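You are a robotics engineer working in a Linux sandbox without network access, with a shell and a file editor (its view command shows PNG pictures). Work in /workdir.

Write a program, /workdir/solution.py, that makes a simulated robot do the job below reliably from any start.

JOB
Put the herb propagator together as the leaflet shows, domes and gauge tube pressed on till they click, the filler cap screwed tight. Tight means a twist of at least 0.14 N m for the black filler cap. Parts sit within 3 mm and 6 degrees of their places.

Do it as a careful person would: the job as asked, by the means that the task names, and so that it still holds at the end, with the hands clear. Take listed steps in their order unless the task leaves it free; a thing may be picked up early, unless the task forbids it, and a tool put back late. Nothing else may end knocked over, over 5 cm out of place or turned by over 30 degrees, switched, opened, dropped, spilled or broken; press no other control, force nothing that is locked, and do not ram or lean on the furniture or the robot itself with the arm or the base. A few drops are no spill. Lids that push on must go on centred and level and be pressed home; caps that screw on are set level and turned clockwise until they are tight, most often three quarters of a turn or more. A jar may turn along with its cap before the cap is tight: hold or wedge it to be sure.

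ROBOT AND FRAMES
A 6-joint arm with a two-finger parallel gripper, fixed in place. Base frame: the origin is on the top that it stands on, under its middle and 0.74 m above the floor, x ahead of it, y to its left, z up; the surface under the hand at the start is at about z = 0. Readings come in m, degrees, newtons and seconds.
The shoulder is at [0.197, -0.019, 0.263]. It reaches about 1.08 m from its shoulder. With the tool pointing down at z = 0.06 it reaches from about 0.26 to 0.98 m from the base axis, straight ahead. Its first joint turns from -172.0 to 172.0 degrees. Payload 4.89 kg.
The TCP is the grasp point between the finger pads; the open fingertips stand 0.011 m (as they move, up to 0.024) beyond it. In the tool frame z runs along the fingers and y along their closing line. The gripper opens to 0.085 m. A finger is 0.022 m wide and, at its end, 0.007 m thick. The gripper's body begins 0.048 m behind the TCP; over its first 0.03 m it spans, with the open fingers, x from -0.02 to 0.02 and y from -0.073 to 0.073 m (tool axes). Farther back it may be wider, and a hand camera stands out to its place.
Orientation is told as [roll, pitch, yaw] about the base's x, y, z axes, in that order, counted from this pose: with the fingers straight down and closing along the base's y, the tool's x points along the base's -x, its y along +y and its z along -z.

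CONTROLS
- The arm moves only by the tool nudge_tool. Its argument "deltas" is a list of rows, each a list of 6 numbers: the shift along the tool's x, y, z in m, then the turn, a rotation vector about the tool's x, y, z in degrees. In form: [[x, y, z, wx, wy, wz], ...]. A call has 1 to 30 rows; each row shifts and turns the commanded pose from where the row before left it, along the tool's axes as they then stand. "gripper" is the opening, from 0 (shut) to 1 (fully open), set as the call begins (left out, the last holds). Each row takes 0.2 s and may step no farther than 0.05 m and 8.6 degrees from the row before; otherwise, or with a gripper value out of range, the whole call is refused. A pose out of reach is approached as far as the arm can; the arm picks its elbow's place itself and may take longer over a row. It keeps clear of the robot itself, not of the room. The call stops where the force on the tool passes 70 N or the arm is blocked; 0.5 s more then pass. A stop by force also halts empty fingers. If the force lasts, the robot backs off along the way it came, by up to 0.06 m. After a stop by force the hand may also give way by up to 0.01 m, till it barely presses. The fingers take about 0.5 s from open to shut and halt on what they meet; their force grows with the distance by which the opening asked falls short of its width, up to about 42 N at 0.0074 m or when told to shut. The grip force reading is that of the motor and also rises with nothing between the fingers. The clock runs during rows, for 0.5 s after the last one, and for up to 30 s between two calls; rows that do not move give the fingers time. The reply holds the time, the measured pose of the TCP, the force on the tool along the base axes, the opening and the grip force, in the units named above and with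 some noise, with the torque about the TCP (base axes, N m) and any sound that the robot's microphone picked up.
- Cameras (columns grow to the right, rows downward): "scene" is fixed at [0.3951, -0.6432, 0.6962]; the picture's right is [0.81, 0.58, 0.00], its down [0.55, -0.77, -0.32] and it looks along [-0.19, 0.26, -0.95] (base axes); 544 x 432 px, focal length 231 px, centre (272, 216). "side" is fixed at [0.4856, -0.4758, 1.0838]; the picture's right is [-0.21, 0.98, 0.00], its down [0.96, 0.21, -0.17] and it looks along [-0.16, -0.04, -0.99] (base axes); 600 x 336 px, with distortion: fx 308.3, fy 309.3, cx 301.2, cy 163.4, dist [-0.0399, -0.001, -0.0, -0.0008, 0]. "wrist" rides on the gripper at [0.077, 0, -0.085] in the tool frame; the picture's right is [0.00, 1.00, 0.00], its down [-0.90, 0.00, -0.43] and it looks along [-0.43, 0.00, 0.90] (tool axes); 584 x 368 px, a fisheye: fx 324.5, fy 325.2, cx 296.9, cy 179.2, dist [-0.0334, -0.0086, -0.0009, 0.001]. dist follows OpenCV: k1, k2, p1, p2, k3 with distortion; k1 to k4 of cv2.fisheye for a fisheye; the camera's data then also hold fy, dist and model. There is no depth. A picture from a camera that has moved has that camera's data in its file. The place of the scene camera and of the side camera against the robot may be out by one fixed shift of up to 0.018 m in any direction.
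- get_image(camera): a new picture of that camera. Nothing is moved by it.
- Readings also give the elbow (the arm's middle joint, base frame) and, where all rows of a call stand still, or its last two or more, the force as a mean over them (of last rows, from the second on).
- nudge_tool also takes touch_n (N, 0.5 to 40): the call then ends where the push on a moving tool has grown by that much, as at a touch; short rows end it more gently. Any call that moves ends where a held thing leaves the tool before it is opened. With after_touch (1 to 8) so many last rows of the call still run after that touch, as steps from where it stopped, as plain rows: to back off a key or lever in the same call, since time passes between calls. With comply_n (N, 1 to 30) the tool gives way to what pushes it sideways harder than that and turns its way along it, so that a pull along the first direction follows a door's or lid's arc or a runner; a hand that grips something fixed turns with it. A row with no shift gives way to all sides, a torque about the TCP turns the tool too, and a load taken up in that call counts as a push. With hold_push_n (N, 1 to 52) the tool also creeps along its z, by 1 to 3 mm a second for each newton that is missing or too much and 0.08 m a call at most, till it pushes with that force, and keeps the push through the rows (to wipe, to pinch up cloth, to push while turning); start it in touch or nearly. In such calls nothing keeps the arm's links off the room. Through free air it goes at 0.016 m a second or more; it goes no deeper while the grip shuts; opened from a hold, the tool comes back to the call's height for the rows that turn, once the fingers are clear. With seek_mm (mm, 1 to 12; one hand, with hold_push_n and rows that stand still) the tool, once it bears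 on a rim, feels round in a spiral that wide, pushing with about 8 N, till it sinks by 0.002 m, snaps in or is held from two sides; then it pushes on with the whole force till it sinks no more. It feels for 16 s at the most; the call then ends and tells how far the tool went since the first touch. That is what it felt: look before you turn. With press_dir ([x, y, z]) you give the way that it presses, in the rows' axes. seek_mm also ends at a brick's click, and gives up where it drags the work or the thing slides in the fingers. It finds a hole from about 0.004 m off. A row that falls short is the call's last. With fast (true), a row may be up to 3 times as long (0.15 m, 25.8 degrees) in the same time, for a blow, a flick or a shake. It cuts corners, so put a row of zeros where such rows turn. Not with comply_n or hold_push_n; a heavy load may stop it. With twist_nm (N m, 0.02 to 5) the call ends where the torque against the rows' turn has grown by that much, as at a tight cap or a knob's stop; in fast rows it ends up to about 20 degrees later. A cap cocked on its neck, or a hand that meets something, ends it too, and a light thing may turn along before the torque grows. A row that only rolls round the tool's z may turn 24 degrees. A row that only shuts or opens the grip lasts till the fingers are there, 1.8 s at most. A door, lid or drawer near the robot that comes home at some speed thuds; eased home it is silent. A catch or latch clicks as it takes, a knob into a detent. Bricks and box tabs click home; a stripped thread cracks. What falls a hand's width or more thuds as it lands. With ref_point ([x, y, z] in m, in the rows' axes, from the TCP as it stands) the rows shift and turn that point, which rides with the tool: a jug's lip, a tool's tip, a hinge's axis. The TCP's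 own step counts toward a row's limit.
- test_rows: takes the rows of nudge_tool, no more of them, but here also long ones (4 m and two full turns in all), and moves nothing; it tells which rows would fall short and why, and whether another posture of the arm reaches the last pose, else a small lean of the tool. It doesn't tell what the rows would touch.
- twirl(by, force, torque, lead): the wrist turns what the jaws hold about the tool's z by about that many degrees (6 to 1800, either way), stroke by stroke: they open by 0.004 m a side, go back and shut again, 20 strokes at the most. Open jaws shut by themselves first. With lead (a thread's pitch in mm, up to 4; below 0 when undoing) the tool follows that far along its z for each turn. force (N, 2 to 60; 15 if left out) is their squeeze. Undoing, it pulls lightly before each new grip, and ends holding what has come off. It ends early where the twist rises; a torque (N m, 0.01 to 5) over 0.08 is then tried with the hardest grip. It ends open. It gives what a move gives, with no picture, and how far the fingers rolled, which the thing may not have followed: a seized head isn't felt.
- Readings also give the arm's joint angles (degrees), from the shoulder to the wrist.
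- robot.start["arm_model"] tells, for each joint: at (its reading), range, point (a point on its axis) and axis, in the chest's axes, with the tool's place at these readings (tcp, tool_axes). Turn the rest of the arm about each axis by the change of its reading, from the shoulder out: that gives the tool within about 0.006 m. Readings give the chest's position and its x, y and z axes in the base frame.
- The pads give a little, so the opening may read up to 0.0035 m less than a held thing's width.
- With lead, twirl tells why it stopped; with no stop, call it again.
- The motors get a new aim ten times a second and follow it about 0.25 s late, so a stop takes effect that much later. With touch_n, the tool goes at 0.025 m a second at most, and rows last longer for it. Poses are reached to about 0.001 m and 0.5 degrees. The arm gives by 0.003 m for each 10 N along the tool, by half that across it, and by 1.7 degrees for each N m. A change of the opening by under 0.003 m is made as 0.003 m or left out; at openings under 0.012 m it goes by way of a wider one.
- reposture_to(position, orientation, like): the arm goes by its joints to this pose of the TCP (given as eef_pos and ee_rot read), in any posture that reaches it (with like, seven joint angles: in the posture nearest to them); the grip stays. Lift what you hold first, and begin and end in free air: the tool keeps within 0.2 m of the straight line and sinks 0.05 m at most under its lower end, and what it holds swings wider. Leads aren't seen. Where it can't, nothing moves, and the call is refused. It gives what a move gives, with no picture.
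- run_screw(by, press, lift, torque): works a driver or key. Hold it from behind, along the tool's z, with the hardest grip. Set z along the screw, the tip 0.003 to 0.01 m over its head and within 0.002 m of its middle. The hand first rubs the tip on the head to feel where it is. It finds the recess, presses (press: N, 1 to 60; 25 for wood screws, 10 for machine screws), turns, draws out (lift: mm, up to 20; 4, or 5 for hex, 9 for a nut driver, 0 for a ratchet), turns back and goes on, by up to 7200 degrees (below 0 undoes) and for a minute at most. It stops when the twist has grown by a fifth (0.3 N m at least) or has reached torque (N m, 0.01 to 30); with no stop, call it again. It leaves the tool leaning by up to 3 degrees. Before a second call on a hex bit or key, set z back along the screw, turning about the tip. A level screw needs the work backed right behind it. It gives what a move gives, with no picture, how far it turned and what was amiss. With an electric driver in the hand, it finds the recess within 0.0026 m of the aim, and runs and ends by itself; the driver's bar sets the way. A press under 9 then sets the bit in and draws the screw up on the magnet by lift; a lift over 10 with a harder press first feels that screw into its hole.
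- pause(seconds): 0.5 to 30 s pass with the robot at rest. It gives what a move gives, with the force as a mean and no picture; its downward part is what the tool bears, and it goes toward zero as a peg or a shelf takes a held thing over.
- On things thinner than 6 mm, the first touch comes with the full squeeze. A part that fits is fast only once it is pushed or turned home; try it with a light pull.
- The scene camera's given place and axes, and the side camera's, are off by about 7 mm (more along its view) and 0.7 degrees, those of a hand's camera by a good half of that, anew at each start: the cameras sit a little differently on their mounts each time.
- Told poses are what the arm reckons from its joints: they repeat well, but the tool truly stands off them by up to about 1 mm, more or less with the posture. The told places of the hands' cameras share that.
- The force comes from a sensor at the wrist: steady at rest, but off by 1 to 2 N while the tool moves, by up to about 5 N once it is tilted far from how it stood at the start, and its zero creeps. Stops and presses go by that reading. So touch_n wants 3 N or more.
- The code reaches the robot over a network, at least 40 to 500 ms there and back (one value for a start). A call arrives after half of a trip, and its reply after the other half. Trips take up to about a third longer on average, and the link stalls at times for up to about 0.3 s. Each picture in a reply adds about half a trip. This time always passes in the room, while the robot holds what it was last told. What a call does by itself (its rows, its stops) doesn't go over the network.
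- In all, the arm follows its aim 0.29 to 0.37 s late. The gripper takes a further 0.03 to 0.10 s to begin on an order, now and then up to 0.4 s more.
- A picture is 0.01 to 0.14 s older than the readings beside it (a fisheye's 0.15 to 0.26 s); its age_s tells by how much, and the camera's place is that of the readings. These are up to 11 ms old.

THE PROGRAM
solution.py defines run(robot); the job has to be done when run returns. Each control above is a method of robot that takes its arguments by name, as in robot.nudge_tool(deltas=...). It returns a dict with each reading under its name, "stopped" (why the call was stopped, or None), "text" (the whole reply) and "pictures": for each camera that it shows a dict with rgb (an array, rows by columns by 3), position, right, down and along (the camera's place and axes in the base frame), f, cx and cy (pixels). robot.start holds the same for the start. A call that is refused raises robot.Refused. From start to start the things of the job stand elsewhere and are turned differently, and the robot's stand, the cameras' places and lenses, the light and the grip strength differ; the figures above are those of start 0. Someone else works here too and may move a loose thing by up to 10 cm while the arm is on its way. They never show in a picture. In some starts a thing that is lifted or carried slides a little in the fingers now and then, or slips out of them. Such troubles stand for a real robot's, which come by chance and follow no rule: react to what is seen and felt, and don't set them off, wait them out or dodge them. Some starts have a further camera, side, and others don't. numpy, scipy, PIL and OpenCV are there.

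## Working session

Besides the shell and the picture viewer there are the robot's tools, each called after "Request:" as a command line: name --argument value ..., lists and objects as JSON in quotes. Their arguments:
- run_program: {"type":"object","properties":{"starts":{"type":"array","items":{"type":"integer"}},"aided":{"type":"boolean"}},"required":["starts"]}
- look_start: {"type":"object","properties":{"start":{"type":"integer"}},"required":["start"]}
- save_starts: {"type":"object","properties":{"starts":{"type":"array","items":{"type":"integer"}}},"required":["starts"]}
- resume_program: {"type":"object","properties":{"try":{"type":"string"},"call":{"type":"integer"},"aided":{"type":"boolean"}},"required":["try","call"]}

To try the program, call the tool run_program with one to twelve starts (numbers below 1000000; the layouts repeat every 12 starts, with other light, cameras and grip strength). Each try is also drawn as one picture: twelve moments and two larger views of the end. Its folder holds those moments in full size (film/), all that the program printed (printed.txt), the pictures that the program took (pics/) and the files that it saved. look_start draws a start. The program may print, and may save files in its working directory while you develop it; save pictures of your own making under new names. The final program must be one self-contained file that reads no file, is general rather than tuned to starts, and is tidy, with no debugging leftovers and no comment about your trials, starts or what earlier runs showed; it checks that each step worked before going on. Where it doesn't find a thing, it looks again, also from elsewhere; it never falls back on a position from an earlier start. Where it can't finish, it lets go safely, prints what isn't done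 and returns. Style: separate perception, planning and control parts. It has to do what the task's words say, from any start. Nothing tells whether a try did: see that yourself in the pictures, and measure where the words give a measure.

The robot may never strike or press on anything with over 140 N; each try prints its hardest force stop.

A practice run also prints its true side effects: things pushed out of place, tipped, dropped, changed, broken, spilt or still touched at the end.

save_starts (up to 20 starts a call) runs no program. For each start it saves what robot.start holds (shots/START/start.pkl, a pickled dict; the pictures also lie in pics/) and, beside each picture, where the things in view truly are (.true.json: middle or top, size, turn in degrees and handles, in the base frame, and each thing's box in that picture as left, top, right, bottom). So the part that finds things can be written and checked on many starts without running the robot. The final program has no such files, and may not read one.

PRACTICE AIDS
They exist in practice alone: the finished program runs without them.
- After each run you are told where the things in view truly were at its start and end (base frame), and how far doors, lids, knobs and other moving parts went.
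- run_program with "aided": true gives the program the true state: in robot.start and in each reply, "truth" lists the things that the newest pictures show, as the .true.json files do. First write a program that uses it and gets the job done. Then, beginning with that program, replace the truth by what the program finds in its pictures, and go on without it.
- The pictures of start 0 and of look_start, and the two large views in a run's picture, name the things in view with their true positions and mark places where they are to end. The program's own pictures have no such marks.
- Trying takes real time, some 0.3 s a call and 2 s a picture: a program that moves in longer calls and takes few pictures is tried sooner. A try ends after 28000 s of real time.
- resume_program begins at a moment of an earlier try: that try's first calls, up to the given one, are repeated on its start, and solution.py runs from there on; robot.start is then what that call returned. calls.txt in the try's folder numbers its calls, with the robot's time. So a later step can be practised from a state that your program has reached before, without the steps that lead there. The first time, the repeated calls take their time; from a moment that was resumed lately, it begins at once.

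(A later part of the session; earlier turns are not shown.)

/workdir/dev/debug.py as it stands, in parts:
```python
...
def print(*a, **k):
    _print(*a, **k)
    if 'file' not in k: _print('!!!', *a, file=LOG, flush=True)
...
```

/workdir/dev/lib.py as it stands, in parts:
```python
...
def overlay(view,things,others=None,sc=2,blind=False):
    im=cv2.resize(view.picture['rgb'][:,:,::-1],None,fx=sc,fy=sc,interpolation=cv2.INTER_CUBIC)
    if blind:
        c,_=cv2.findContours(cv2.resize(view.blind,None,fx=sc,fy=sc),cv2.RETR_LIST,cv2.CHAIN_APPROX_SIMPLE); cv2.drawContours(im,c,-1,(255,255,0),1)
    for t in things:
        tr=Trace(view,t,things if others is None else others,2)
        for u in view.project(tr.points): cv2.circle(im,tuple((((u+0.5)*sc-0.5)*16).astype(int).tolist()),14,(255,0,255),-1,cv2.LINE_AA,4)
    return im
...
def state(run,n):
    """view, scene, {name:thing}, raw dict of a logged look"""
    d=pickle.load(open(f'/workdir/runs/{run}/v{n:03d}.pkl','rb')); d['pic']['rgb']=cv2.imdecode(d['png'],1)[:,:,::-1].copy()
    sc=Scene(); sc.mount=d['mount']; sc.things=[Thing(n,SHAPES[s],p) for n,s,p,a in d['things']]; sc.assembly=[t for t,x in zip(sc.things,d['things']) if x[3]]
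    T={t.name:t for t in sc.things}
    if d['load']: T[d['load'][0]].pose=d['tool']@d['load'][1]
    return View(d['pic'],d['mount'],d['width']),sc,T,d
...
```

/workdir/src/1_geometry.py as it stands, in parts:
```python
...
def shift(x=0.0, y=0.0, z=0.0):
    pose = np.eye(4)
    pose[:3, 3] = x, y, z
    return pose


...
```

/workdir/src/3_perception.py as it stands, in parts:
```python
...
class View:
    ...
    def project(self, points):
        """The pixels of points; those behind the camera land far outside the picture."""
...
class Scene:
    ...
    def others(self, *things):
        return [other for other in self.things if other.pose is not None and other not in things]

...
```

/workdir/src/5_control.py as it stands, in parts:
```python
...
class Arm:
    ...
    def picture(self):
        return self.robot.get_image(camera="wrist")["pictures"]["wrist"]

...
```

```bash
cd /workdir && cut -c1-190 runs/016_start6/log.txt | head -330
```

```text
  look 1 (546.3 -86.7 369.8 | h-71.0 lean0.1) call 2 t8 real5
  look 2 (546.3 -86.8 369.6 | h-160.6 lean0.1) call 4 t13 real7
  look 3 (546.6 -86.2 369.4 | h109.0 lean0.2) call 6 t18 real9
  look 4 (546.4 -86.3 370.0 | h19.1 lean0.3) call 8 t24 real11
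  look 5 (543.0 -106.3 169.8 | h16.7 lean0.1) call 10 t29 real16
  look 6 (543.1 -106.2 169.6 | h106.6 lean0.1) call 12 t34 real17
  look 7 (543.3 -106.2 169.5 | h-163.1 lean0.2) call 14 t39 real19
  look 8 (543.1 -106.1 169.1 | h-73.2 lean0.1) call 16 t44 real21
  calibrate 0.99 [-7.73 -4.41 -6.77 -0.52  0.14 -0.28] (548.0 -108.8 0.0 | h-152.1 lean0.0) err[-0.  -0.8  0.1] tilt0
    search pot deck 0.66 (573.4 -340.3 0.0 | h-170.6 lean0.0) err[ 1.4 -0.3 -0.5] tilt0 6.6s
    search wick bar 0.78 (779.2 -496.5 0.0 | h83.0 lean0.0) err[1.2 2.5 0.3] tilt0 2.6s
    search dome of the orange pot 0.94 (241.3 -297.7 0.0 | h-0.0 lean0.0) err[ 1.3 -0.7  0. ] tilt0 0.5s
    search dome of the yellow pot 0.92 (284.6 -104.6 0.0 | h-0.0 lean0.0) err[ 0.6 -0.6  0. ] tilt0 0.5s
    search dome of the blue pot 0.92 (142.7 -277.2 0.0 | h0.0 lean0.0) err[ 0.7 -1.2  0. ] tilt0 0.3s
    search orange pot 0.71 (922.2 -356.5 0.0 | h-0.0 lean0.0) err[1.2 0.5 0. ] tilt0 0.4s
    search yellow pot 0.75 (778.4 -105.2 0.0 | h-0.0 lean0.0) err[ 0.4 -0.2  0. ] tilt0 0.2s
    search blue pot 0.78 (899.7 -206.7 0.0 | h-0.0 lean0.0) err[2.7 0.3 0. ] tilt0 0.1s
    search float 0.84 (300.4 -385.0 0.0 | h0.0 lean0.0) err[ 0.4 -2.  -0.3] tilt0 0.1s
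    search gauge tube 0.81 (393.7 -280.7 12.3 | h-120.4 lean90.0) err[ 1.1 -1.3 -0.7] tilt90 2.2s
    search filler cap 0.75 (200.9 -123.8 0.0 | h-0.0 lean0.0) err[-0.1 -1.8  0. ] tilt0 0.1s
== wick bar call 17
  look 9 (778.4 -477.9 124.1 | h90.0 lean0.2) call 19 t67 real42
    search wick bar 0.78 (777.3 -499.5 0.0 | h82.6 lean0.0) err[-0.7 -0.5  0.3] tilt0 0.3s
  grasp wick bar 36 (781.2 -469.8 33.9 | h82.6 lean0.0) gap10.5
  look 10 (780.2 -469.8 68.4 | h82.6 lean0.3) call 22 t74 real46
    fit wick bar 1 0.65 [-0.26  0.2   0.    0.    0.   -0.07] err[-0.9 -0.3  0.3] tilt0
  look 11 (780.2 -469.8 33.4 | h82.6 lean0.3) call 24 t78 real48
    fit wick bar 1 0.57 [-0.03  0.43  0.    0.    0.   -0.  ] err[-1.   0.1  0.3] tilt0
    width 32.0
  look 12 (521.2 -122.6 110.5 | h-152.4 lean0.1) call 27 t86 real53
    fit wick bar 1 0.88 [-0.19 -0.32  2.88  0.11 -0.82 -0.16] err[-0.2 -1.1 -2. ] tilt0
    fit trough 1 0.91 [ 0.11 -0.2   0.    0.    0.   -0.07] err[ 0.1 -1.   0.1] tilt0
  look 13 (521.9 -121.7 53.7 | h-151.9 lean0.5) call 30 t92 real56
    fit wick bar 1 0.85 [-0.24 -0.12  0.42  0.04  0.14 -0.  ] err[ 0.3 -1.  -2.5] tilt1
    fit trough 1 0.88 [ 0.09 -0.15  0.    0.    0.   -0.07] err[ 0.2 -1.1  0.1] tilt0
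  look 14 (521.9 -122.8 53.6 | h-152.4 lean1.0) call 32 t94 real58
    fit wick bar 1 0.89 [ 0.04  0.14 -0.12 -0.06 -0.23  0.05] err[ 0.2 -0.1 -2.5] tilt1
    fit trough 1 0.88 [-0.01  0.03  0.    0.    0.   -0.04] err[ 0.2 -1.1  0.1] tilt0
    stop: stopped in row 3: the force on the tool changed by as much as was asked; the commanded pos | heard None (522.3 -122.8 41.6 | h-152.3 lean0.4) [0.0, 0.5, 0.9] w32.0
    bears at -2.3
  look 15 (522.9 -123.0 121.4 | h-152.3 lean0.4) call 36 t100 real61
    fit trough 1 0.93 [0.12 0.26 0.   0.   0.   0.14] err[ 0.3 -0.8  0.1] tilt0
    fit wick bar 1 0.88 [ 0.   -0.5   0.    0.    0.   -0.16] err[ 0.3 -0.3  0. ] tilt0
== float call 37
  look 16 (291.5 -369.3 148.8 | h120.2 lean0.7) call 39 t107 real64
    search float 0.86 (300.7 -383.7 0.0 | h-0.0 lean0.0) err[ 0.7 -0.7 -0.3] tilt0 0.3s
    fit gauge tube 1 0.91 [-0.39  1.44  0.   -0.    0.   -0.71] err[ 0.7  0.1 -0.7] tilt90
    fit dome of the orange pot 1 0.40 [-0.3  -0.04  0.    0.    0.    0.  ] err[ 1.  -0.7  0. ] tilt0
    search dome of the orange pot 0.63 (240.9 -297.9 0.0 | h0.0 lean0.0) err[ 0.9 -0.9  0. ] tilt0 0.1s
  grasp float 0 (300.7 -383.7 71.4 | h105.0 lean0.0) gap24.7
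  look 17 (300.5 -383.6 107.3 | h105.3 lean0.6) call 42 t115 real67
    fit float 1 0.86 [-0.48  0.08  0.    0.    0.   -0.  ] err[ 0.2 -0.6 -0.3] tilt0
  look 18 (300.6 -383.4 71.9 | h105.3 lean0.6) call 44 t118 real69
    fit float 1 0.84 [-0.2   0.33  0.    0.    0.   -0.  ] err[-0.  -0.3 -0.3] tilt0
    width 6.0
  look 19 (429.1 -172.5 147.6 | h117.9 lean0.6) call 48 t126 real73
    fit float 1 0.86 [-0.83 -0.09 -2.81  0.1   1.36 -0.  ] err[-0.  -0.   2.4] tilt0
    fit trough 2 0.89 [-0.68  0.37  0.    0.    0.   -0.02] err[-0.4 -0.5  0.1] tilt0
  look 20 (428.1 -170.2 84.8 | h117.9 lean1.4) call 51 t132 real76
    fit float 1 0.86 [-0.34  0.01  0.75 -0.06  0.01  0.  ] err[-0.4 -1.   1.8] tilt2
    fit trough 2 0.79 [-0.51 -0.14  0.    0.    0.   -0.  ] err[-0.9 -0.6  0.1] tilt0
  look 21 (427.0 -170.9 84.9 | h117.9 lean1.4) call 53 t134 real78
    fit float 1 0.86 [-0.5  -0.14  0.51  0.09 -0.02  0.  ] err[ 0.6 -1.3  1.4] tilt2
    fit trough 2 0.77 [-0.09 -0.21  0.    0.    0.   -0.01] err[-1.  -0.8  0.1] tilt0
    stop: stopped in row 2: the force on the tool changed by as much as was asked; the commanded pos | heard None (427.2 -170.7 77.5 | h117.9 lean1.4) [0.4, -0.2, -0.1] w6.0
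    bears at 1.3
  look 22 (426.2 -169.1 157.7 | h117.9 lean1.4) call 57 t140 real81
    fit trough 2 0.87 [0.57 0.27 0.   0.   0.   0.07] err[-0.4 -0.5  0.1] tilt0
    fit float 1 0.77 [-0.33  0.9   0.    0.    0.    0.  ] err[-0.1 -0.8 -0.3] tilt0
== pot deck call 58
  look 23 (564.0 -324.2 124.4 | h120.1 lean0.6) call 59 t145 real83
    search pot deck 0.75 (572.0 -340.7 0.0 | h-170.1 lean0.0) err[-0.  -0.7 -0.5] tilt0 1.0s
    fit gauge tube 1 0.94 [-0.66 -1.58  0.   -0.    0.   -0.46] err[ 0.1 -1.5 -0.7] tilt90
  grasp pot deck 0 (564.6 -342.0 30.8 | h99.9 lean0.0) gap7.0
  look 24 (565.0 -341.6 65.4 | h99.9 lean0.6) call 62 t153 real87
    fit pot deck 1 0.94 [-0.    0.21  0.    0.    0.   -0.01] err[-0.  -0.5 -0.5] tilt0
  look 25 (565.3 -341.2 30.4 | h99.9 lean0.6) call 64 t156 real89
    fit pot deck 1 0.93 [-0.26  0.06  0.    0.    0.    0.01] err[-0.3 -0.4 -0.5] tilt0
    width 28.0
  look 26 (515.5 -125.3 137.8 | h117.8 lean0.5) call 67 t162 real93
    fit pot deck 1 0.89 [ 0.91 -0.39  0.06  0.25 -0.37 -0.19] err[-0.4 -0.5 -0.2] tilt0
    fit trough 3 0.48 [0.21 0.08 0.   0.   0.   0.01] err[-0.2 -0.4  0.1] tilt0
  look 27 (515.8 -125.2 109.6 | h117.8 lean0.4) call 70 t167 real97
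    fit pot deck 1 0.86 [-0.54  0.18 -0.35 -0.03  0.05 -0.04] err[ 0.2 -0.7 -0.1] tilt1
    fit trough 3 0.90 [ 0.74  0.    0.    0.    0.   -0.03] err[ 0.5 -0.4  0.1] tilt0
  look 28 (517.8 -125.7 110.0 | h117.8 lean0.4) call 72 t170 real100
    fit pot deck 1 0.87 [ 0.11 -0.01  0.13  0.01  0.04 -0.  ] err[ 0.1 -0.1  0.2] tilt0
    fit trough 3 0.91 [-0.11 -0.06  0.    0.    0.    0.01] err[ 0.4 -0.5  0.1] tilt0
  look 29 (516.5 -125.5 109.9 | h117.8 lean0.4) call 74 t172 real102
    fit pot deck 1 0.89 [ 0.14  0.11  0.16 -0.09  0.   -0.  ] err[-0.   0.2 -0.1] tilt0
    fit trough 3 0.88 [0.04 0.29 0.   0.   0.   0.  ] err[ 0.5 -0.2  0.1] tilt0
    stop: stopped in row 5: the force on the tool changed by as much as was asked; the commanded pos | heard None (516.9 -124.9 85.4 | h117.8 lean0.4) [-0.1, -0.2, -1.7] w28.0
    bears at 8.6
    stop: stopped in row 12: it sank and bears again, or is held from two sides; the commanded pose  | heard None (515.1 -127.2 76.1 | h118.0 lean0.4) [-0.4, 0.9, 1.5] w28.0
    press 10 {'seek_mm': 4} [-1.8 -2.3 -9.3] [-1.05, -0.27, 5.83]
  look 30 (515.8 -127.2 156.5 | h118.1 lean0.4) call 79 t188 real114
    fit trough 3 0.91 [-1.02 -1.19  0.    0.    0.    0.11] err[ 0.4 -0.4  0.1] tilt0
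    fit pot deck 1 0.91 [-0.44 -0.7   0.    0.    0.    0.12] err[-0.2 -0.5 -0.2] tilt0
== gauge tube call 80
  look 31 (371.5 -286.1 127.5 | h120.2 lean0.1) call 81 t192 real116
    search gauge tube 0.90 (393.3 -280.7 12.3 | h-122.2 lean90.0) err[-0.  -0.8 -0.7] tilt90 0.5s
    fit dome of the orange pot 1 0.81 [-0.74  0.63  0.    0.    0.   -0.  ] err[ 0.2 -0.2  0. ] tilt0
    fit dome of the blue pot 1 0.82 [-0.45  0.38  0.    0.    0.    0.  ] err[ 0.2 -0.9  0. ] tilt0
  grasp gauge tube 8 (368.9 -319.4 29.1 | h57.8 lean45.0) gap4.7
  look 32 (355.7 -340.2 54.4 | h58.0 lean44.9) call 84 t201 real120
    fit gauge tube 1 0.92 [ 0.11  1.06  0.   -0.   -0.    0.09] err[ 0.1  0.2 -0.7] tilt90
  look 33 (369.2 -318.3 29.3 | h58.0 lean44.9) call 86 t204 real122
    fit gauge tube 1 0.76 [ 0.   -0.37  0.   -0.   -0.   -0.01] err[ 0.1 -0.1 -0.7] tilt90
    width 24.8
  look 34 (424.1 -156.4 142.2 | h103.0 lean45.1) call 89 t213 real127
    fit gauge tube 1 0.81 [-1.03 -0.04 -1.44  0.1   1.98 -0.17] err[-0.4 -0.2  0.9] tilt3
    fit trough 4 0.92 [-0.63  0.21  0.    0.    0.   -0.07] err[-0.2 -0.2  0.1] tilt0
  look 35 (422.8 -157.1 111.9 | h102.6 lean47.0) call 92 t218 real130
    fit gauge tube 1 0.71 [ 0.05 -0.22  0.43  0.2   0.43 -0.25] err[-0.7  0.3  0.7] tilt1
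    fit trough 4 0.82 [-0.57  0.73  0.    0.    0.    0.06] err[-0.8  0.5  0.1] tilt0
  look 36 (423.0 -156.3 111.8 | h102.6 lean47.0) call 94 t220 real132
    fit gauge tube 1 0.76 [-0.03  0.03 -0.13  0.05  0.11 -0.14] err[-0.5  0.2  0.7] tilt1
    fit trough 4 0.84 [ 0.19 -0.09  0.    0.    0.    0.02] err[-0.6  0.4  0.1] tilt0
  look 37 (424.2 -156.1 111.8 | h102.3 lean47.7) call 96 t223 real134
    fit gauge tube 1 0.78 [-0.15  0.03  0.36  0.01 -0.01 -0.05] err[-0.1 -0.2  0.8] tilt1
    fit trough 4 0.83 [ 0.06 -0.1   0.    0.    0.   -0.  ] err[-0.5  0.3  0.1] tilt0
    stop: stopped in row 4: the force on the tool changed by as much as was asked; the commanded pos | heard snap (423.4 -156.2 96.0 | h102.3 lean47.7) [1.0, 0.1, -2.0] w24.8
    bears at 0.5
  look 38 (409.6 -98.7 150.2 | h102.3 lean47.7) call 101 t231 real139
    fit trough 4 0.91 [ 0.6  -0.28  0.    0.    0.   -0.15] err[0.1 0.1 0.1] tilt0
    fit gauge tube 1 0.82 [ 0.14 -0.71  0.    0.    0.    0.  ] err[ 0.5 -0.6  0.5] tilt0
== filler cap call 102
  look 39 (224.6 -138.2 101.6 | h132.8 lean22.3) call 103 t237 real142
    search filler cap 0.85 (200.3 -122.2 0.0 | h-0.0 lean0.0) err[-0.7 -0.2  0. ] tilt0 0.2s
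    fit dome of the blue pot 1 0.82 [-0.46  0.42  0.    0.    0.    0.  ] err[-0.2 -0.5  0. ] tilt0
  grasp filler cap 6 (206.2 -125.6 30.6 | h150.0 lean30.0) gap5.4
  look 40 (221.0 -133.7 62.3 | h149.6 lean29.9) call 106 t244 real145
    fit filler cap 1 0.88 [ 0.32 -0.13  0.    0.    0.    0.  ] err[-0.3 -0.3  0. ] tilt0
  look 41 (206.2 -124.7 32.3 | h149.6 lean29.9) call 108 t247 real147
    fit filler cap 1 0.89 [-0.04 -0.17  0.    0.    0.    0.  ] err[-0.4 -0.5  0. ] tilt0
    width 36.0
  look 42 (678.5 -46.8 135.5 | h162.2 lean30.1) call 112 t257 real153
    fit filler cap 1 0.85 [ 0.23 -0.4  -0.2   0.14  0.28  0.04] err[ 0.  -1.1  0.6] tilt0
    fit trough 5 0.84 [ 0.4  -1.    0.    0.    0.    0.07] err[ 0.5 -0.9  0.1] tilt0
  look 43 (678.2 -46.8 107.4 | h162.5 lean29.7) call 115 t262 real156
    fit filler cap 1 0.83 [ 0.24 -0.02 -0.56  0.03 -0.43  0.02] err[ 0.2 -1.   1. ] tilt0
    fit trough 5 0.90 [ 0.06 -0.08  0.    0.    0.    0.01] err[ 0.5 -1.   0.1] tilt0
  look 44 (678.6 -45.9 107.3 | h162.5 lean30.2) call 117 t264 real158
    fit filler cap 1 0.83 [ 0.43  0.04  0.35  0.01 -0.16  0.02] err[-0.1 -0.9  0.9] tilt0
    fit trough 5 0.91 [-0.26  0.2   0.    0.    0.   -0.01] err[ 0.3 -0.8  0.1] tilt0
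    stop: stopped in row 3: the force on the tool changed by as much as was asked; the commanded pos | heard None (678.4 -46.1 91.8 | h162.5 lean30.2) [-0.6, 0.3, 1.2] w36.0
    bears at 1.1
  look 45 (716.9 -58.2 161.1 | h162.5 lean30.2) call 121 t270 real162
    fit trough 5 0.87 [ 0.24 -0.28  0.    0.    0.    0.07] err[ 0.5 -1.1  0.1] tilt0
    fit filler cap 1 0.88 [-0.07 -0.21  0.    0.    0.    0.  ] err[ 0.1 -0.5 -0.7] tilt0
  look 46 (671.4 -44.1 125.2 | h162.3 lean0.2) call 124 t278 real166
    fit filler cap 1 0.87 [ 0.04  0.15  0.    0.    0.   -0.  ] err[ 0.1 -0.4 -0.7] tilt0
  look 47 (670.9 -44.9 89.5 | h162.3 lean0.2) call 126 t281 real168
    fit filler cap 1 0.78 [ 0.2   0.05  0.    0.    0.   -0.  ] err[ 0.3 -0.3 -0.7] tilt0
    stop: the twist at the wrist rose to the torque asked for | heard None (671.0 -43.8 85.7 | h150.8 lean0.7) [-0.1, 0.1, -0.4] w53.5
    twirl (538.0, True) (671.0 -43.8 85.7 | h150.8 lean0.7)
    stop: the twist at the wrist rose to the torque asked for | heard None (671.2 -43.9 86.0 | h144.7 lean0.7) [0.0, 0.1, -0.4] w52.5
    twirl (1.0, True) (671.2 -43.9 86.0 | h144.7 lean0.7)
== orange pot call 130
  look 48 (887.7 -362.3 144.1 | h110.3 lean18.9) call 131 t351 real204
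    search orange pot 0.84 (920.9 -357.7 0.0 | h-0.0 lean0.0) err[-0.1 -0.7  0. ] tilt0 0.4s
  grasp orange pot 2 (919.6 -356.9 64.1 | h150.0 lean10.0) gap24.4
  look 49 (914.8 -352.9 99.1 | h149.9 lean9.9) call 134 t360 real208
    fit orange pot 1 0.85 [-0.24 -0.15  0.    0.    0.   -0.  ] err[-0.4 -0.8  0. ] tilt0
  look 50 (919.9 -356.9 64.6 | h149.9 lean9.9) call 136 t363 real210
    fit orange pot 1 0.89 [-0.1  -0.39  0.    0.    0.   -0.  ] err[-0.5 -1.2  0. ] tilt0
    width 56.0
  look 51 (609.5 -76.7 155.5 | h163.3 lean9.8) call 139 t370 real214
    fit orange pot 1 0.79 [ 0.39 -0.27 -0.72  0.03  0.38 -0.  ] err[-1.2 -0.   0.2] tilt0
    fit trough 6 0.95 [-0.2   0.59  0.    0.    0.   -0.06] err[ 0.3 -0.5  0.1] tilt0
  look 52 (609.8 -75.8 113.8 | h163.3 lean10.4) call 142 t376 real217
    fit orange pot 1 0.79 [ 0.03 -0.01 -0.78 -0.09  0.35  0.03] err[-1.  -0.3  1.3] tilt0
    fit trough 6 0.94 [ 0.    0.    0.    0.    0.   -0.01] err[ 0.3 -0.5  0.1] tilt0
  look 53 (609.7 -76.1 114.3 | h163.2 lean10.9) call 144 t378 real220
    fit orange pot 1 0.77 [ 0.08 -0.16  0.25 -0.11 -0.19  0.04] err[-1.7 -0.5  0.5] tilt1
    fit trough 6 0.94 [-0.19 -0.2   0.    0.    0.   -0.04] err[ 0.1 -0.7  0.1] tilt0
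    stop: stopped in row 4: the force on the tool changed by as much as was asked; the commanded pos | heard None (610.3 -76.2 89.6 | h163.2 lean10.9) [0.3, -0.7, 0.4] w56.0
    bears at 0.9
  look 54 (595.2 -71.5 168.4 | h163.3 lean10.9) call 148 t385 real224
    fit trough 6 0.93 [ 0.52  0.18  0.    0.    0.   -0.03] err[ 0.7 -0.5  0.1] tilt0
    fit orange pot 1 0.82 [ 1.23 -0.61  0.    0.    0.    0.  ] err[ 0.  -1.  -0.1] tilt0
== yellow pot call 149
  look 55 (761.6 -96.1 147.7 | h150.1 lean0.1) call 150 t389 real227
    search yellow pot 0.76 (778.0 -105.8 0.0 | h0.0 lean0.0) err[-0.  -0.8  0. ] tilt0 0.4s
    fit blue pot 1 0.89 [-1.38 -0.88  0.    0.    0.    0.  ] err[ 1.3 -0.6  0. ] tilt0
  grasp yellow pot 0 (778.0 -105.8 62.5 | h165.0 lean0.0) gap42.5
  look 56 (778.3 -105.3 97.3 | h165.1 lean0.2) call 153 t397 real232
    fit yellow pot 1 0.80 [-0.21 -0.15  0.    0.    0.    0.  ] err[-0.2 -1.   0. ] tilt0
  look 57 (777.6 -105.1 62.7 | h165.1 lean0.2) call 155 t400 real233
    fit yellow pot 1 0.89 [-0.09 -0.08  0.    0.    0.    0.  ] err[-0.3 -1.1  0. ] tilt0
    width 55.5
  look 58 (547.1 -109.7 152.6 | h148.3 lean0.1) call 158 t407 real237
    fit yellow pot 1 0.74 [-1.33 -0.13  2.73 -0.01  1.3   0.  ] err[ 0.8 -1.4 -3. ] tilt0
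    fit trough 7 0.88 [-0.25  0.11  0.    0.    0.    0.06] err[ 0.4 -0.4  0.1] tilt0
  look 59 (545.3 -109.2 115.1 | h148.3 lean1.5) call 161 t412 real241
    fit yellow pot 1 0.72 [ 0.03 -0.03 -0.47 -0.11  0.89  0.01] err[ 0.3 -0.9 -2.1] tilt2
    fit trough 7 0.89 [-0.08  0.    0.    0.    0.   -0.04] err[ 0.3 -0.4  0.1] tilt0
  look 60 (545.2 -109.2 115.0 | h148.3 lean1.9) call 163 t415 real243
    fit yellow pot 1 0.76 [-0.1  -0.14  0.18 -0.05  0.06  0.01] err[ 0.5 -1.1 -2.3] tilt2
    fit trough 7 0.88 [-0.02 -0.1   0.    0.    0.   -0.  ] err[ 0.3 -0.5  0.1] tilt0
    stop: stopped in row 5: the force on the tool changed by as much as was asked; the commanded pos | heard None (545.4 -109.1 87.7 | h148.3 lean2.0) [0.4, -0.6, 0.4] w55.5
    bears at -2.5
  look 61 (543.0 -107.7 168.3 | h148.3 lean2.0) call 167 t422 real247
    fit trough 7 0.90 [0.31 0.5  0.   0.   0.   0.03] err[0.6 0.  0.1] tilt0
    fit yellow pot 1 0.72 [-0.39  0.11  0.    0.    0.   -0.  ] err[ 0.8 -0.5 -0.1] tilt0
== blue pot call 168
  look 62 (882.8 -197.1 148.1 | h150.1 lean0.2) call 169 t427 real250
    search blue pot 0.83 (896.9 -207.4 0.0 | h-0.0 lean0.0) err[-0.1 -0.4  0. ] tilt0 0.2s
  grasp blue pot 0 (896.9 -207.4 62.5 | h150.0 lean0.0) gap23.8
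  look 63 (897.2 -205.8 97.4 | h150.1 lean0.2) call 172 t435 real253
    fit blue pot 1 0.87 [-0.27 -0.03  0.    0.    0.    0.  ] err[-0.4 -0.4  0. ] tilt0
  look 64 (897.6 -205.9 62.5 | h150.1 lean0.2) call 174 t438 real255
    fit blue pot 1 0.89 [ 0.11 -0.17  0.    0.    0.    0.  ] err[-0.3 -0.6  0. ] tilt0
    width 55.5
  look 65 (483.2 -143.7 152.3 | h148.6 lean0.5) call 178 t447 real260
    fit blue pot 1 0.78 [ 0.38 -0.2  -0.55  0.18  0.75  0.  ] err[-1.  -0.6  1. ] tilt0
    fit trough 8 0.84 [-0.27 -0.14  0.    0.    0.    0.01] err[ 0.4 -0.1  0.1] tilt0
  look 66 (483.2 -143.5 112.1 | h148.5 lean0.7) call 181 t453 real264
    fit blue pot 1 0.75 [ 0.24 -0.05 -0.54 -0.03  0.27  0.  ] err[-1.1  0.4  1.4] tilt1
    fit trough 8 0.86 [-0.29  0.01  0.    0.    0.   -0.02] err[ 0.1 -0.1  0.1] tilt0
    stop: stopped in row 4: the force on the tool changed by as much as was asked; the commanded pos | heard None (482.8 -143.5 87.9 | h148.5 lean0.7) [0.2, -0.5, 0.3] w54.8
    bears at 1.3
  look 67 (482.2 -142.5 168.3 | h148.5 lean0.7) call 185 t459 real269
    fit trough 8 0.85 [0.04 0.14 0.   0.   0.   0.03] err[0.1 0.  0.1] tilt0
    fit blue pot 1 0.87 [ 0.3  -0.34  0.    0.    0.   -0.  ] err[ 0.4 -0.8 -0.1] tilt0
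== dome of the orange pot call 186
  look 68 (241.3 -280.0 144.7 | h90.3 lean0.2) call 187 t464 real272
    search dome of the orange pot 0.83 (239.9 -296.9 0.0 | h0.0 lean0.0) err[-0.1  0.1  0. ] tilt0 0.2s
    fit dome of the blue pot 1 0.86 [-0.    0.15  0.    0.    0.   -0.  ] err[-0.2 -0.3  0. ] tilt0
  grasp dome of the orange pot 0 (239.9 -296.9 77.0 | h105.0 lean0.0) gap30.5
  look 69 (241.0 -297.9 111.2 | h105.1 lean0.2) call 190 t472 real275
    fit dome of the orange pot 1 0.74 [0.06 0.17 0.   0.   0.   0.  ] err[-0.   0.3  0. ] tilt0
  look 70 (241.2 -297.8 75.7 | h105.1 lean0.2) call 192 t475 real276
    fit dome of the orange pot 1 0.77 [-0.03  0.14  0.    0.    0.    0.  ] err[-0.1  0.5  0. ] tilt0
    width 13.5
  look 71 (611.1 -75.9 194.1 | h163.3 lean0.3) call 196 t484 real281
    fit dome of the orange pot 1 0.66 [ 1.53 -0.14 -3.    0.15 -0.18  0.  ] err[-1.8  0.3  3. ] tilt0
    fit trough 9 0.89 [ 0.45 -0.39  0.    0.    0.    0.01] err[ 0.6 -0.4  0.1] tilt0
  look 72 (613.2 -77.5 159.0 | h163.3 lean0.4) call 199 t489 real285
    fit dome of the orange pot 1 0.54 [ 0.24 -0.21 -1.02  0.15  1.95 -0.01] err[-2.8 -0.   4. ] tilt0
    fit trough 9 0.90 [-0.1  -0.13  0.    0.    0.   -0.07] err[ 0.5 -0.5  0.1] tilt0
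  look 73 (612.9 -77.4 158.9 | h163.3 lean2.0) call 201 t492 real287
    fit dome of the orange pot 1 0.42 [ 0.05  0.04 -1.   -0.07  1.85  0.01] err[-4.8  0.   4.9] tilt2
    fit dome of the orange pot 1 0.43 [-0.05 -0.23 -1.07 -0.21  2.05  0.01] err[-4.9 -0.1  4.9] tilt2
!!! dome of the orange pot: it is not to be made out in the fingers
    stop: stopped in row 4: the force on the tool changed by as much as was asked; the commanded pos | heard None (662.4 -200.2 77.1 | h150.2 lean1.8) [0.0, -0.4, -0.5] w13.5
    bears at 4.0
  look 74 (644.5 -190.7 150.4 | h150.2 lean0.2) call 208 t506 real293
    search dome of the orange pot 0.89 (663.3 -200.5 0.0 | h0.0 lean0.0) err[ 0.3 -0.5  0. ] tilt0 0.4s
  grasp dome of the orange pot 0 (663.3 -200.5 77.0 | h150.0 lean0.0) gap27.3
  look 75 (663.1 -200.3 112.6 | h150.2 lean0.2) call 211 t513 real296
    fit dome of the orange pot 1 0.66 [-0.22 -0.47  0.    0.    0.    0.  ] err[ 0.1 -1.   0. ] tilt0
  look 76 (662.5 -201.1 77.4 | h150.2 lean0.2) call 213 t517 real297
    fit dome of the orange pot 1 0.73 [-0.11  0.54  0.    0.    0.    0.  ] err[-0.1 -0.4  0. ] tilt0
    width 13.5
  look 77 (610.5 -77.8 195.4 | h163.5 lean0.4) call 216 t522 real300
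    fit dome of the orange pot 1 0.55 [ 0.35 -0.05 -1.23  0.04  0.55  0.  ] err[-1.  -0.5  1.2] tilt0
    fit trough 9 0.91 [0.19 0.02 0.   0.   0.   0.04] err[ 0.7 -0.5  0.1] tilt0
  look 78 (612.1 -77.0 160.9 | h163.5 lean0.3) call 219 t528 real304
    fit dome of the orange pot 1 0.56 [ 1.16  0.16 -0.23 -0.1  -0.02  0.  ] err[-1.6  0.5  1. ] tilt0
    fit trough 9 0.89 [-0.44  0.07  0.    0.    0.   -0.09] err[ 0.2 -0.4  0.1] tilt0
  look 79 (612.7 -77.2 160.8 | h163.4 lean0.7) call 221 t530 real306
    fit dome of the orange pot 1 0.50 [ 0.15 -0.36 -2.99  0.3   1.74 -0.03] err[-3.2  0.1  3.9] tilt1
    fit trough 9 0.89 [ 0.22 -0.    0.    0.    0.    0.03] err[ 0.4 -0.4  0.1] tilt0
  look 80 (614.4 -77.4 161.7 | h163.4 lean2.3) call 223 t533 real308
    fit dome of the orange pot 1 0.71 [ 1.5  -0.29 -0.66  0.24 -3.19 -0.03] err[-2.7 -0.6  4.3] tilt2
    fit trough 9 0.90 [ 0.05 -0.23  0.    0.    0.   -0.04] err[ 0.5 -0.7  0.1] tilt0
    stop: stopped in row 2: the force on the tool changed by as much as was asked; the commanded pos | heard None (615.1 -77.3 154.0 | h163.4 lean1.0) [-0.3, -0.3, -0.7] w13.5
    bears at 9.8
    press 10 {'seek_mm': 4} [-1.7 -1.9 -5.5] [-1.15, 0.47, 7.2]
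!!! dome of the orange pot: it does not go into its seat
    stop: stopped in row 4: the force on the tool changed by as much as was asked; the commanded pos | heard None (663.5 -201.5 78.9 | h150.0 lean0.8) [0.0, -0.2, 0.3] w13.5
    bears at 6.6
  look 81 (644.3 -191.2 152.5 | h150.0 lean0.1) call 234 t570 real340
    search dome of the orange pot 0.87 (663.3 -201.2 0.0 | h0.0 lean0.0) err[ 0.3 -1.2  0. ] tilt0 0.4s
  grasp dome of the orange pot 0 (663.3 -201.2 77.0 | h150.0 lean0.0) gap26.9
  look 82 (663.4 -201.0 112.1 | h150.0 lean0.1) call 237 t577 real343
    fit dome of the orange pot 1 0.66 [-0.33  0.23  0.    0.    0.    0.  ] err[ 0.  -0.9  0. ] tilt0
  look 83 (663.2 -200.9 76.9 | h150.0 lean0.1) call 239 t580 real345
    fit dome of the orange pot 1 0.63 [0.22 0.41 0.   0.   0.   0.  ] err[ 0.2 -0.5  0. ] tilt0
    width 13.5
  look 84 (611.9 -77.2 193.4 | h163.3 lean0.1) call 242 t586 real348
    fit dome of the orange pot 1 0.55 [ 0.91  0.13 -1.71 -0.08  0.08  0.  ] err[-1.2  0.3  2. ] tilt0
    fit trough 9 0.87 [1.3  0.43 0.   0.   0.   0.05] err[ 1.8 -0.2  0.1] tilt0
  look 85 (614.0 -77.1 159.5 | h163.3 lean0.4) call 245 t592 real351
    fit dome of the orange pot 1 0.56 [ 0.3  -0.04 -0.16  0.11  0.33 -0.  ] err[-1.3  0.4  1.3] tilt0
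    fit trough 9 0.84 [-0.21 -0.21  0.    0.    0.    0.03] err[ 1.6 -0.4  0.1] tilt0
    stop: stopped in row 3: the force on the tool changed by as much as was asked; the commanded pos | heard None (614.2 -77.0 150.8 | h163.3 lean0.5) [-0.1, -0.2, 2.1] w13.5
    bears at 3.7
    press 10 {'seek_mm': 4} [-1.6 -2.3 -2.4] [-0.87, 0.79, 7.15]
    stop: None | heard snap (612.6 -77.8 147.1 | h164.0 lean0.3) [-1.7, 4.7, 19.3] w13.5
    press 20 {} [ 0.   1.5 -1.3] [-1.82, 4.46, 18.31]
  look 86 (612.4 -78.5 227.6 | h164.0 lean0.3) call 252 t621 real384
    fit trough 9 0.82 [0.39 0.37 0.   0.   0.   0.13] err[ 2.  -0.1  0.1] tilt0
    fit dome of the orange pot 1 0.61 [-1.02 -0.91  0.    0.    0.    0.  ] err[ 0.2 -0.2 -0.1] tilt0
== dome of the yellow pot call 253
  look 87 (305.3 -116.0 126.1 | h149.7 lean20.5) call 254 t626 real386
    search dome of the yellow pot 0.66 (283.2 -104.0 0.0 | h-0.0 lean0.0) err[-0.8 -0.   0. ] tilt0 0.2s
    fit dome of the blue pot 1 0.85 [ 0.24  0.06  0.    0.    0.   -0.  ] err[-0.  -0.2  0. ] tilt0
  grasp dome of the yellow pot 1 (285.2 -105.2 78.5 | h150.0 lean10.0) gap11.6
  look 88 (289.6 -107.1 114.5 | h149.7 lean10.2) call 257 t633 real389
    fit dome of the yellow pot 1 0.57 [ 0.44 -0.11  0.    0.    0.    0.  ] err[-0.3 -0.1  0. ] tilt0
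  look 89 (284.2 -103.9 80.2 | h149.7 lean10.2) call 259 t637 real391
    fit dome of the yellow pot 1 0.58 [0.14 0.38 0.   0.   0.   0.  ] err[-0.2  0.3  0. ] tilt0
    width 13.2
  look 90 (551.6 -112.5 193.6 | h148.0 lean10.2) call 263 t644 real395
    fit dome of the yellow pot 1 0.54 [ 1.35  0.1  -1.18 -0.07 -0.43 -0.01] err[-0.9  0.6  1. ] tilt0
    fit trough 10 0.80 [-0.13  0.04  0.    0.    0.    0.01] err[ 1.8 -0.   0.1] tilt0
  look 91 (551.7 -111.5 161.5 | h148.1 lean10.4) call 266 t650 real399
    fit dome of the yellow pot 1 0.63 [ 1.05 -0.1  -0.67  0.14 -0.78  0.03] err[-1.2 -0.1  2.7] tilt1
    fit trough 10 0.82 [-0.24  0.02  0.    0.    0.   -0.01] err[ 1.6 -0.   0.1] tilt0
    stop: stopped in row 3: the force on the tool changed by as much as was asked; the commanded pos | heard None (551.6 -111.5 151.7 | h148.1 lean10.3) [0.0, 0.1, 1.6] w13.2
    bears at 4.0
    press 10 {'seek_mm': 4} [-0.1  0.7 -1.4] [-0.91, -0.01, 7.39]
    stop: None | heard snap (551.4 -111.4 148.9 | h148.1 lean10.4) [-6.7, -0.8, 21.7] w13.5
    press 20 {} [-0.1 -0.6 -1.4] [-6.22, -0.78, 18.69]
  look 92 (563.5 -119.5 227.8 | h148.2 lean10.4) call 273 t679 real439
    fit trough 10 0.81 [-0.76 -0.63  0.    0.    0.    0.02] err[ 0.8 -0.6  0.1] tilt0
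    fit dome of the yellow pot 1 0.53 [ 0.58  0.43  0.    0.    0.   -0.  ] err[-0.4  0.3 -0.1] tilt0
== dome of the blue pot call 274
  look 93 (150.6 -260.4 145.3 | h60.0 lean0.1) call 275 t685 real441
    search dome of the blue pot 0.84 (141.7 -275.9 0.0 | h0.0 lean0.0) err[-0.3  0.1  0. ] tilt0 0.2s
  grasp dome of the blue pot 0 (141.7 -275.9 77.0 | h75.0 lean0.0) gap7.1
  look 94 (141.7 -276.0 111.7 | h74.8 lean0.1) call 278 t692 real444
    fit dome of the blue pot 1 0.72 [-0.13  0.29  0.    0.    0.    0.  ] err[-0.4  0.4  0. ] tilt0
  look 95 (142.0 -274.9 76.6 | h74.8 lean0.1) call 280 t696 real446
    fit dome of the blue pot 1 0.75 [-0.04 -0.31  0.    0.    0.    0.  ] err[-0.5  0.1  0. ] tilt0
    width 13.5
  look 96 (483.4 -144.2 193.4 | h148.5 lean0.3) call 283 t703 real449
    fit dome of the blue pot 1 0.56 [-0.34 -0.14 -0.19  0.11  0.56  0.  ] err[-0.8 -0.7 -0.1] tilt1
```

View /workdir/runs/016_start6/film.png

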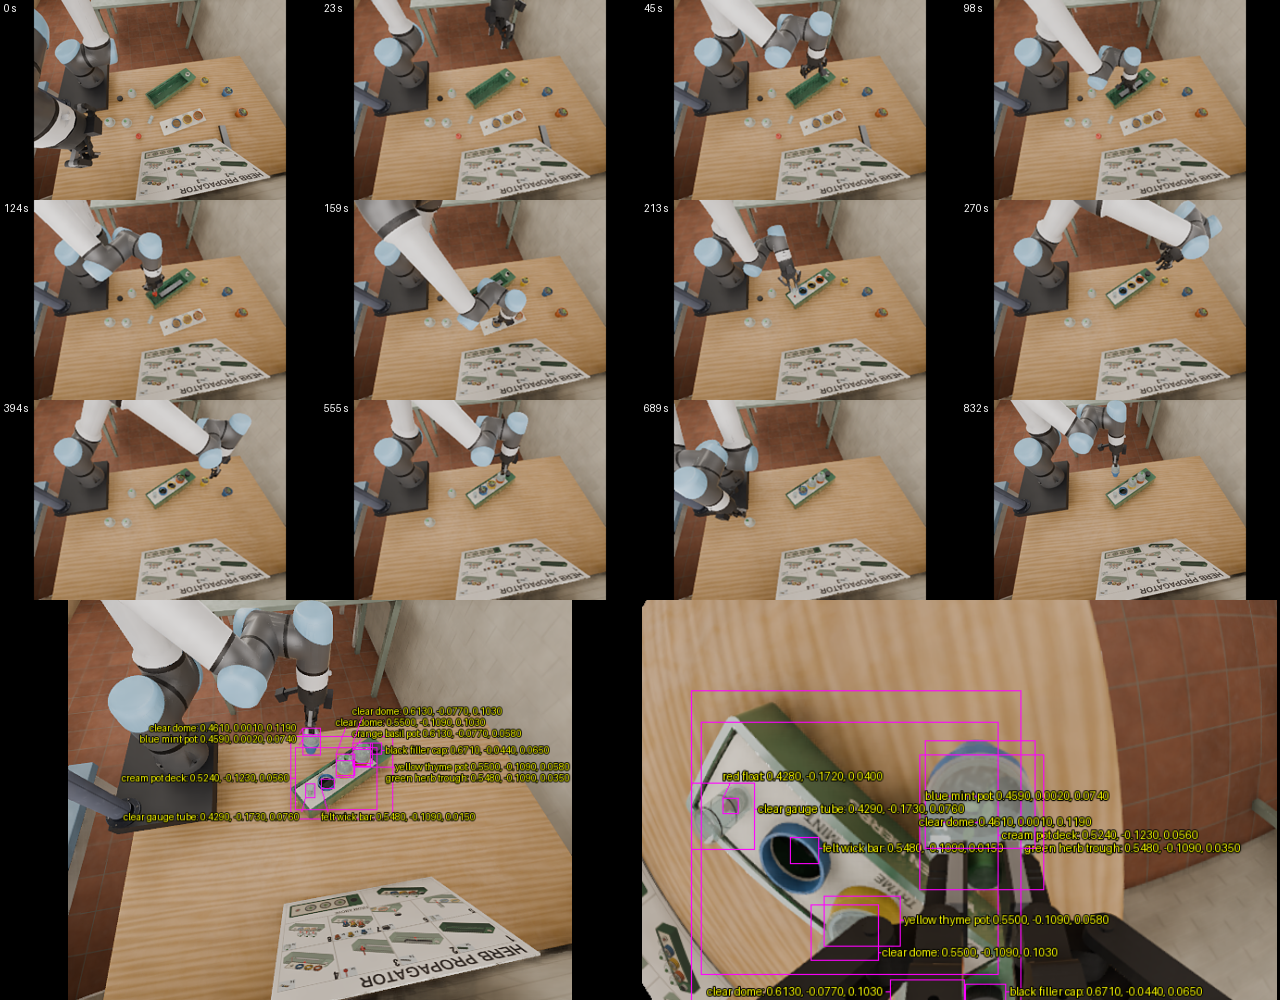

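```bash
cd /workdir && cut -c1-190 runs/016_start6/log.txt | sed -n '330,400p'
```

```text
    fit dome of the blue pot 1 0.56 [-0.34 -0.14 -0.19  0.11  0.56  0.  ] err[-0.8 -0.7 -0.1] tilt1
    fit trough 11 0.77 [ 0.26  0.27  0.    0.    0.   -0.09] err[ 1.1 -0.4  0.1] tilt0
  look 97 (483.4 -143.4 161.8 | h148.4 lean0.6) call 286 t708 real453
    fit dome of the blue pot 1 0.47 [ 0.29 -0.09 -1.81  0.1   2.61  0.  ] err[-2.6  0.8  2.1] tilt1
    fit trough 11 0.81 [-0.26 -0.05  0.    0.    0.   -0.01] err[ 0.8 -0.4  0.1] tilt0
  look 98 (483.1 -143.5 162.0 | h148.4 lean3.0) call 288 t711 real455
    fit dome of the blue pot 1 0.56 [-0.39  0.01  1.11 -0.08 -2.32  0.01] err[-1.3 -0.2  0.3] tilt3
    fit trough 11 0.80 [ 0.13 -0.27  0.    0.    0.   -0.02] err[ 1.  -0.7  0.1] tilt0
  look 99 (483.5 -143.5 161.9 | h148.5 lean0.8) call 290 t713 real458
    fit dome of the blue pot 1 0.49 [ 0.47  0.   -1.23 -0.02  2.57  0.  ] err[-2.7  0.8  2.3] tilt1
    fit trough 11 0.81 [-0.25  0.37  0.    0.    0.   -0.02] err[ 0.7 -0.3  0.1] tilt0
    stop: stopped in row 3: the force on the tool changed by as much as was asked; the commanded pos | heard None (483.8 -144.2 152.7 | h148.4 lean3.7) [-0.1, -0.7, 0.2] w13.5
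    bears at 6.2
    press 10 {'seek_mm': 4} [-5.5  2.5 -3.8] [-1.34, 1.4, 7.07]
    press 20 {} [ 0.   0.2 -0.2] [-0.3, 4.56, 18.4]
    press 26 {} [ 0.1  0.  -0.4] [-1.57, 5.88, 25.26]
    press 32 {} [ 0.1  0.  -0.3] [-3.44, 5.19, 31.32]
!!! dome of the blue pot: it does not click
    stop: stopped in row 4: the force on the tool changed by as much as was asked; the commanded pos | heard None (459.1 0.2 77.5 | h165.0 lean2.8) [-0.1, -0.5, -0.6] w13.5
    bears at 2.9
  look 100 (443.2 9.0 149.7 | h149.9 lean0.6) call 304 t761 real510
    search dome of the blue pot 0.82 (471.2 -1.7 0.0 | h0.0 lean0.0) err[ 0.2 -0.7  0. ] tilt0 0.4s
  grasp dome of the blue pot 0 (471.2 -1.7 77.0 | h165.0 lean0.0) gap41.8
  look 101 (470.9 -2.0 112.2 | h164.7 lean0.7) call 307 t768 real513
    fit dome of the blue pot 1 0.64 [-0.17 -0.19  0.    0.    0.    0.  ] err[ 0.  -0.9  0. ] tilt0
  look 102 (470.5 -2.0 77.1 | h164.7 lean0.7) call 309 t772 real515
    fit dome of the blue pot 1 0.57 [-0.33  0.18  0.    0.    0.    0.  ] err[-0.3 -0.7  0. ] tilt0
    width 13.5
  look 103 (484.1 -144.7 194.6 | h148.2 lean0.4) call 312 t778 real519
    fit dome of the blue pot 1 0.56 [ 0.16 -0.11 -0.81  0.1  -0.25 -0.  ] err[-0.3  0.   1.1] tilt1
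    fit trough 11 0.72 [1.55 0.06 0.   0.   0.   0.04] err[ 1.3 -0.3  0.1] tilt0
  look 104 (485.4 -144.4 161.4 | h148.2 lean0.4) call 315 t783 real522
    fit dome of the blue pot 1 0.55 [-0.24 -0.33  0.    0.3   1.07 -0.  ] err[-1.7 -0.5  0.9] tilt0
    fit trough 11 0.76 [-0.31  0.11  0.    0.    0.    0.  ] err[ 1.  -0.1  0.1] tilt0
  look 105 (485.5 -143.4 161.4 | h148.2 lean0.7) call 317 t786 real525
    fit dome of the blue pot 1 0.48 [-0.68  0.09  1.11 -0.09 -0.74  0.  ] err[-0.7 -1.1 -0.2] tilt1
    fit trough 11 0.76 [ 0.09 -0.22  0.    0.    0.   -0.02] err[ 1.  -0.4  0.1] tilt0
  look 106 (485.5 -143.4 161.4 | h148.2 lean0.7) call 319 t789 real527
    fit dome of the blue pot 1 0.44 [-0.37  0.01  0.56 -0.02  0.17 -0.  ] err[-0.5 -1.2 -0.8] tilt1
    fit dome of the blue pot 1 0.73 [ 4.73 -0.1  -5.58 -0.12 -2.53  0.  ] err[-3.   0.3  5.4] tilt1
    fit trough 11 0.76 [ 0.02 -0.01  0.    0.    0.   -0.  ] err[ 1.1 -0.4  0.1] tilt0
    stop: stopped in row 3: the force on the tool changed by as much as was asked; the commanded pos | heard snap (488.1 -146.2 150.0 | h148.2 lean2.7) [-0.4, -0.1, -0.9] w13.5
    bears at 6.3
    press 10 {'seek_mm': 4} [-1.  -3.1 -1.1] [-1.5, 1.18, 7.32]
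!!! dome of the blue pot: it does not go into its seat
!!! dome of the blue pot: the arm stopped on its way (out of reach)
!!! dome of the blue pot: the arm stopped on its way (out of reach)
!!! dome of the blue pot: the arm stopped on its way (out of reach)
!!! dome of the blue pot: the arm stopped on its way (out of reach)
!!! dome of the blue pot: the arm stopped on its way (out of reach)
!!! dome of the blue pot: the arm stopped on its way (out of reach)
!!! Stopped: the dome of the blue pot could not be fitted. Not done: dome of the blue pot.
```

```bash
cd /workdir && cat > dev/t.py <<'EOF'
exec(open('dev/lib.py').read())
run='016_start6'
ims=[]
for n in (70,71,72,78,90,97):
    v,sc,T,d=state(run,n)
    nm=d['load'][0] if d['load'] else 'dome of the orange pot'
    t=T[nm]; c=[x for x in d['truth'] if 'dome' in x['name']]; c=min(c,key=lambda x:np.linalg.norm(t.middle-x['centre']))
    if n==70: print(c)
    t.pose=shift(*(np.array(c['centre'])-[0,0,.031]))
    u=v.project(t.middle).astype(int); 
    a=cv2.resize(v.picture['rgb'][:,:,::-1],None,fx=3,fy=3,interpolation=cv2.INTER_CUBIC); b=overlay(v,[t],sc.others(),3)
    x0=max(0,u[0]*3-250); y0=max(0,u[1]*3-250)
    ims.append(np.vstack([a[y0:y0+480,x0:x0+500],b[y0:y0+480,x0:x0+500]]))
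cv2.imwrite('/tmp/a.png',np.hstack(ims[:3])); cv2.imwrite('/tmp/b.png',np.hstack(ims[3:]))
EOF
python3 dev/t.py
```

```text
{'name': 'clear dome', 'centre': [0.24, -0.297, 0.031], 'size': [0.056, 0.056, 0.062], 'yaw': -153.0, 'tilt': 0, 'foot_top_z': [0.0, 0.062]}
```

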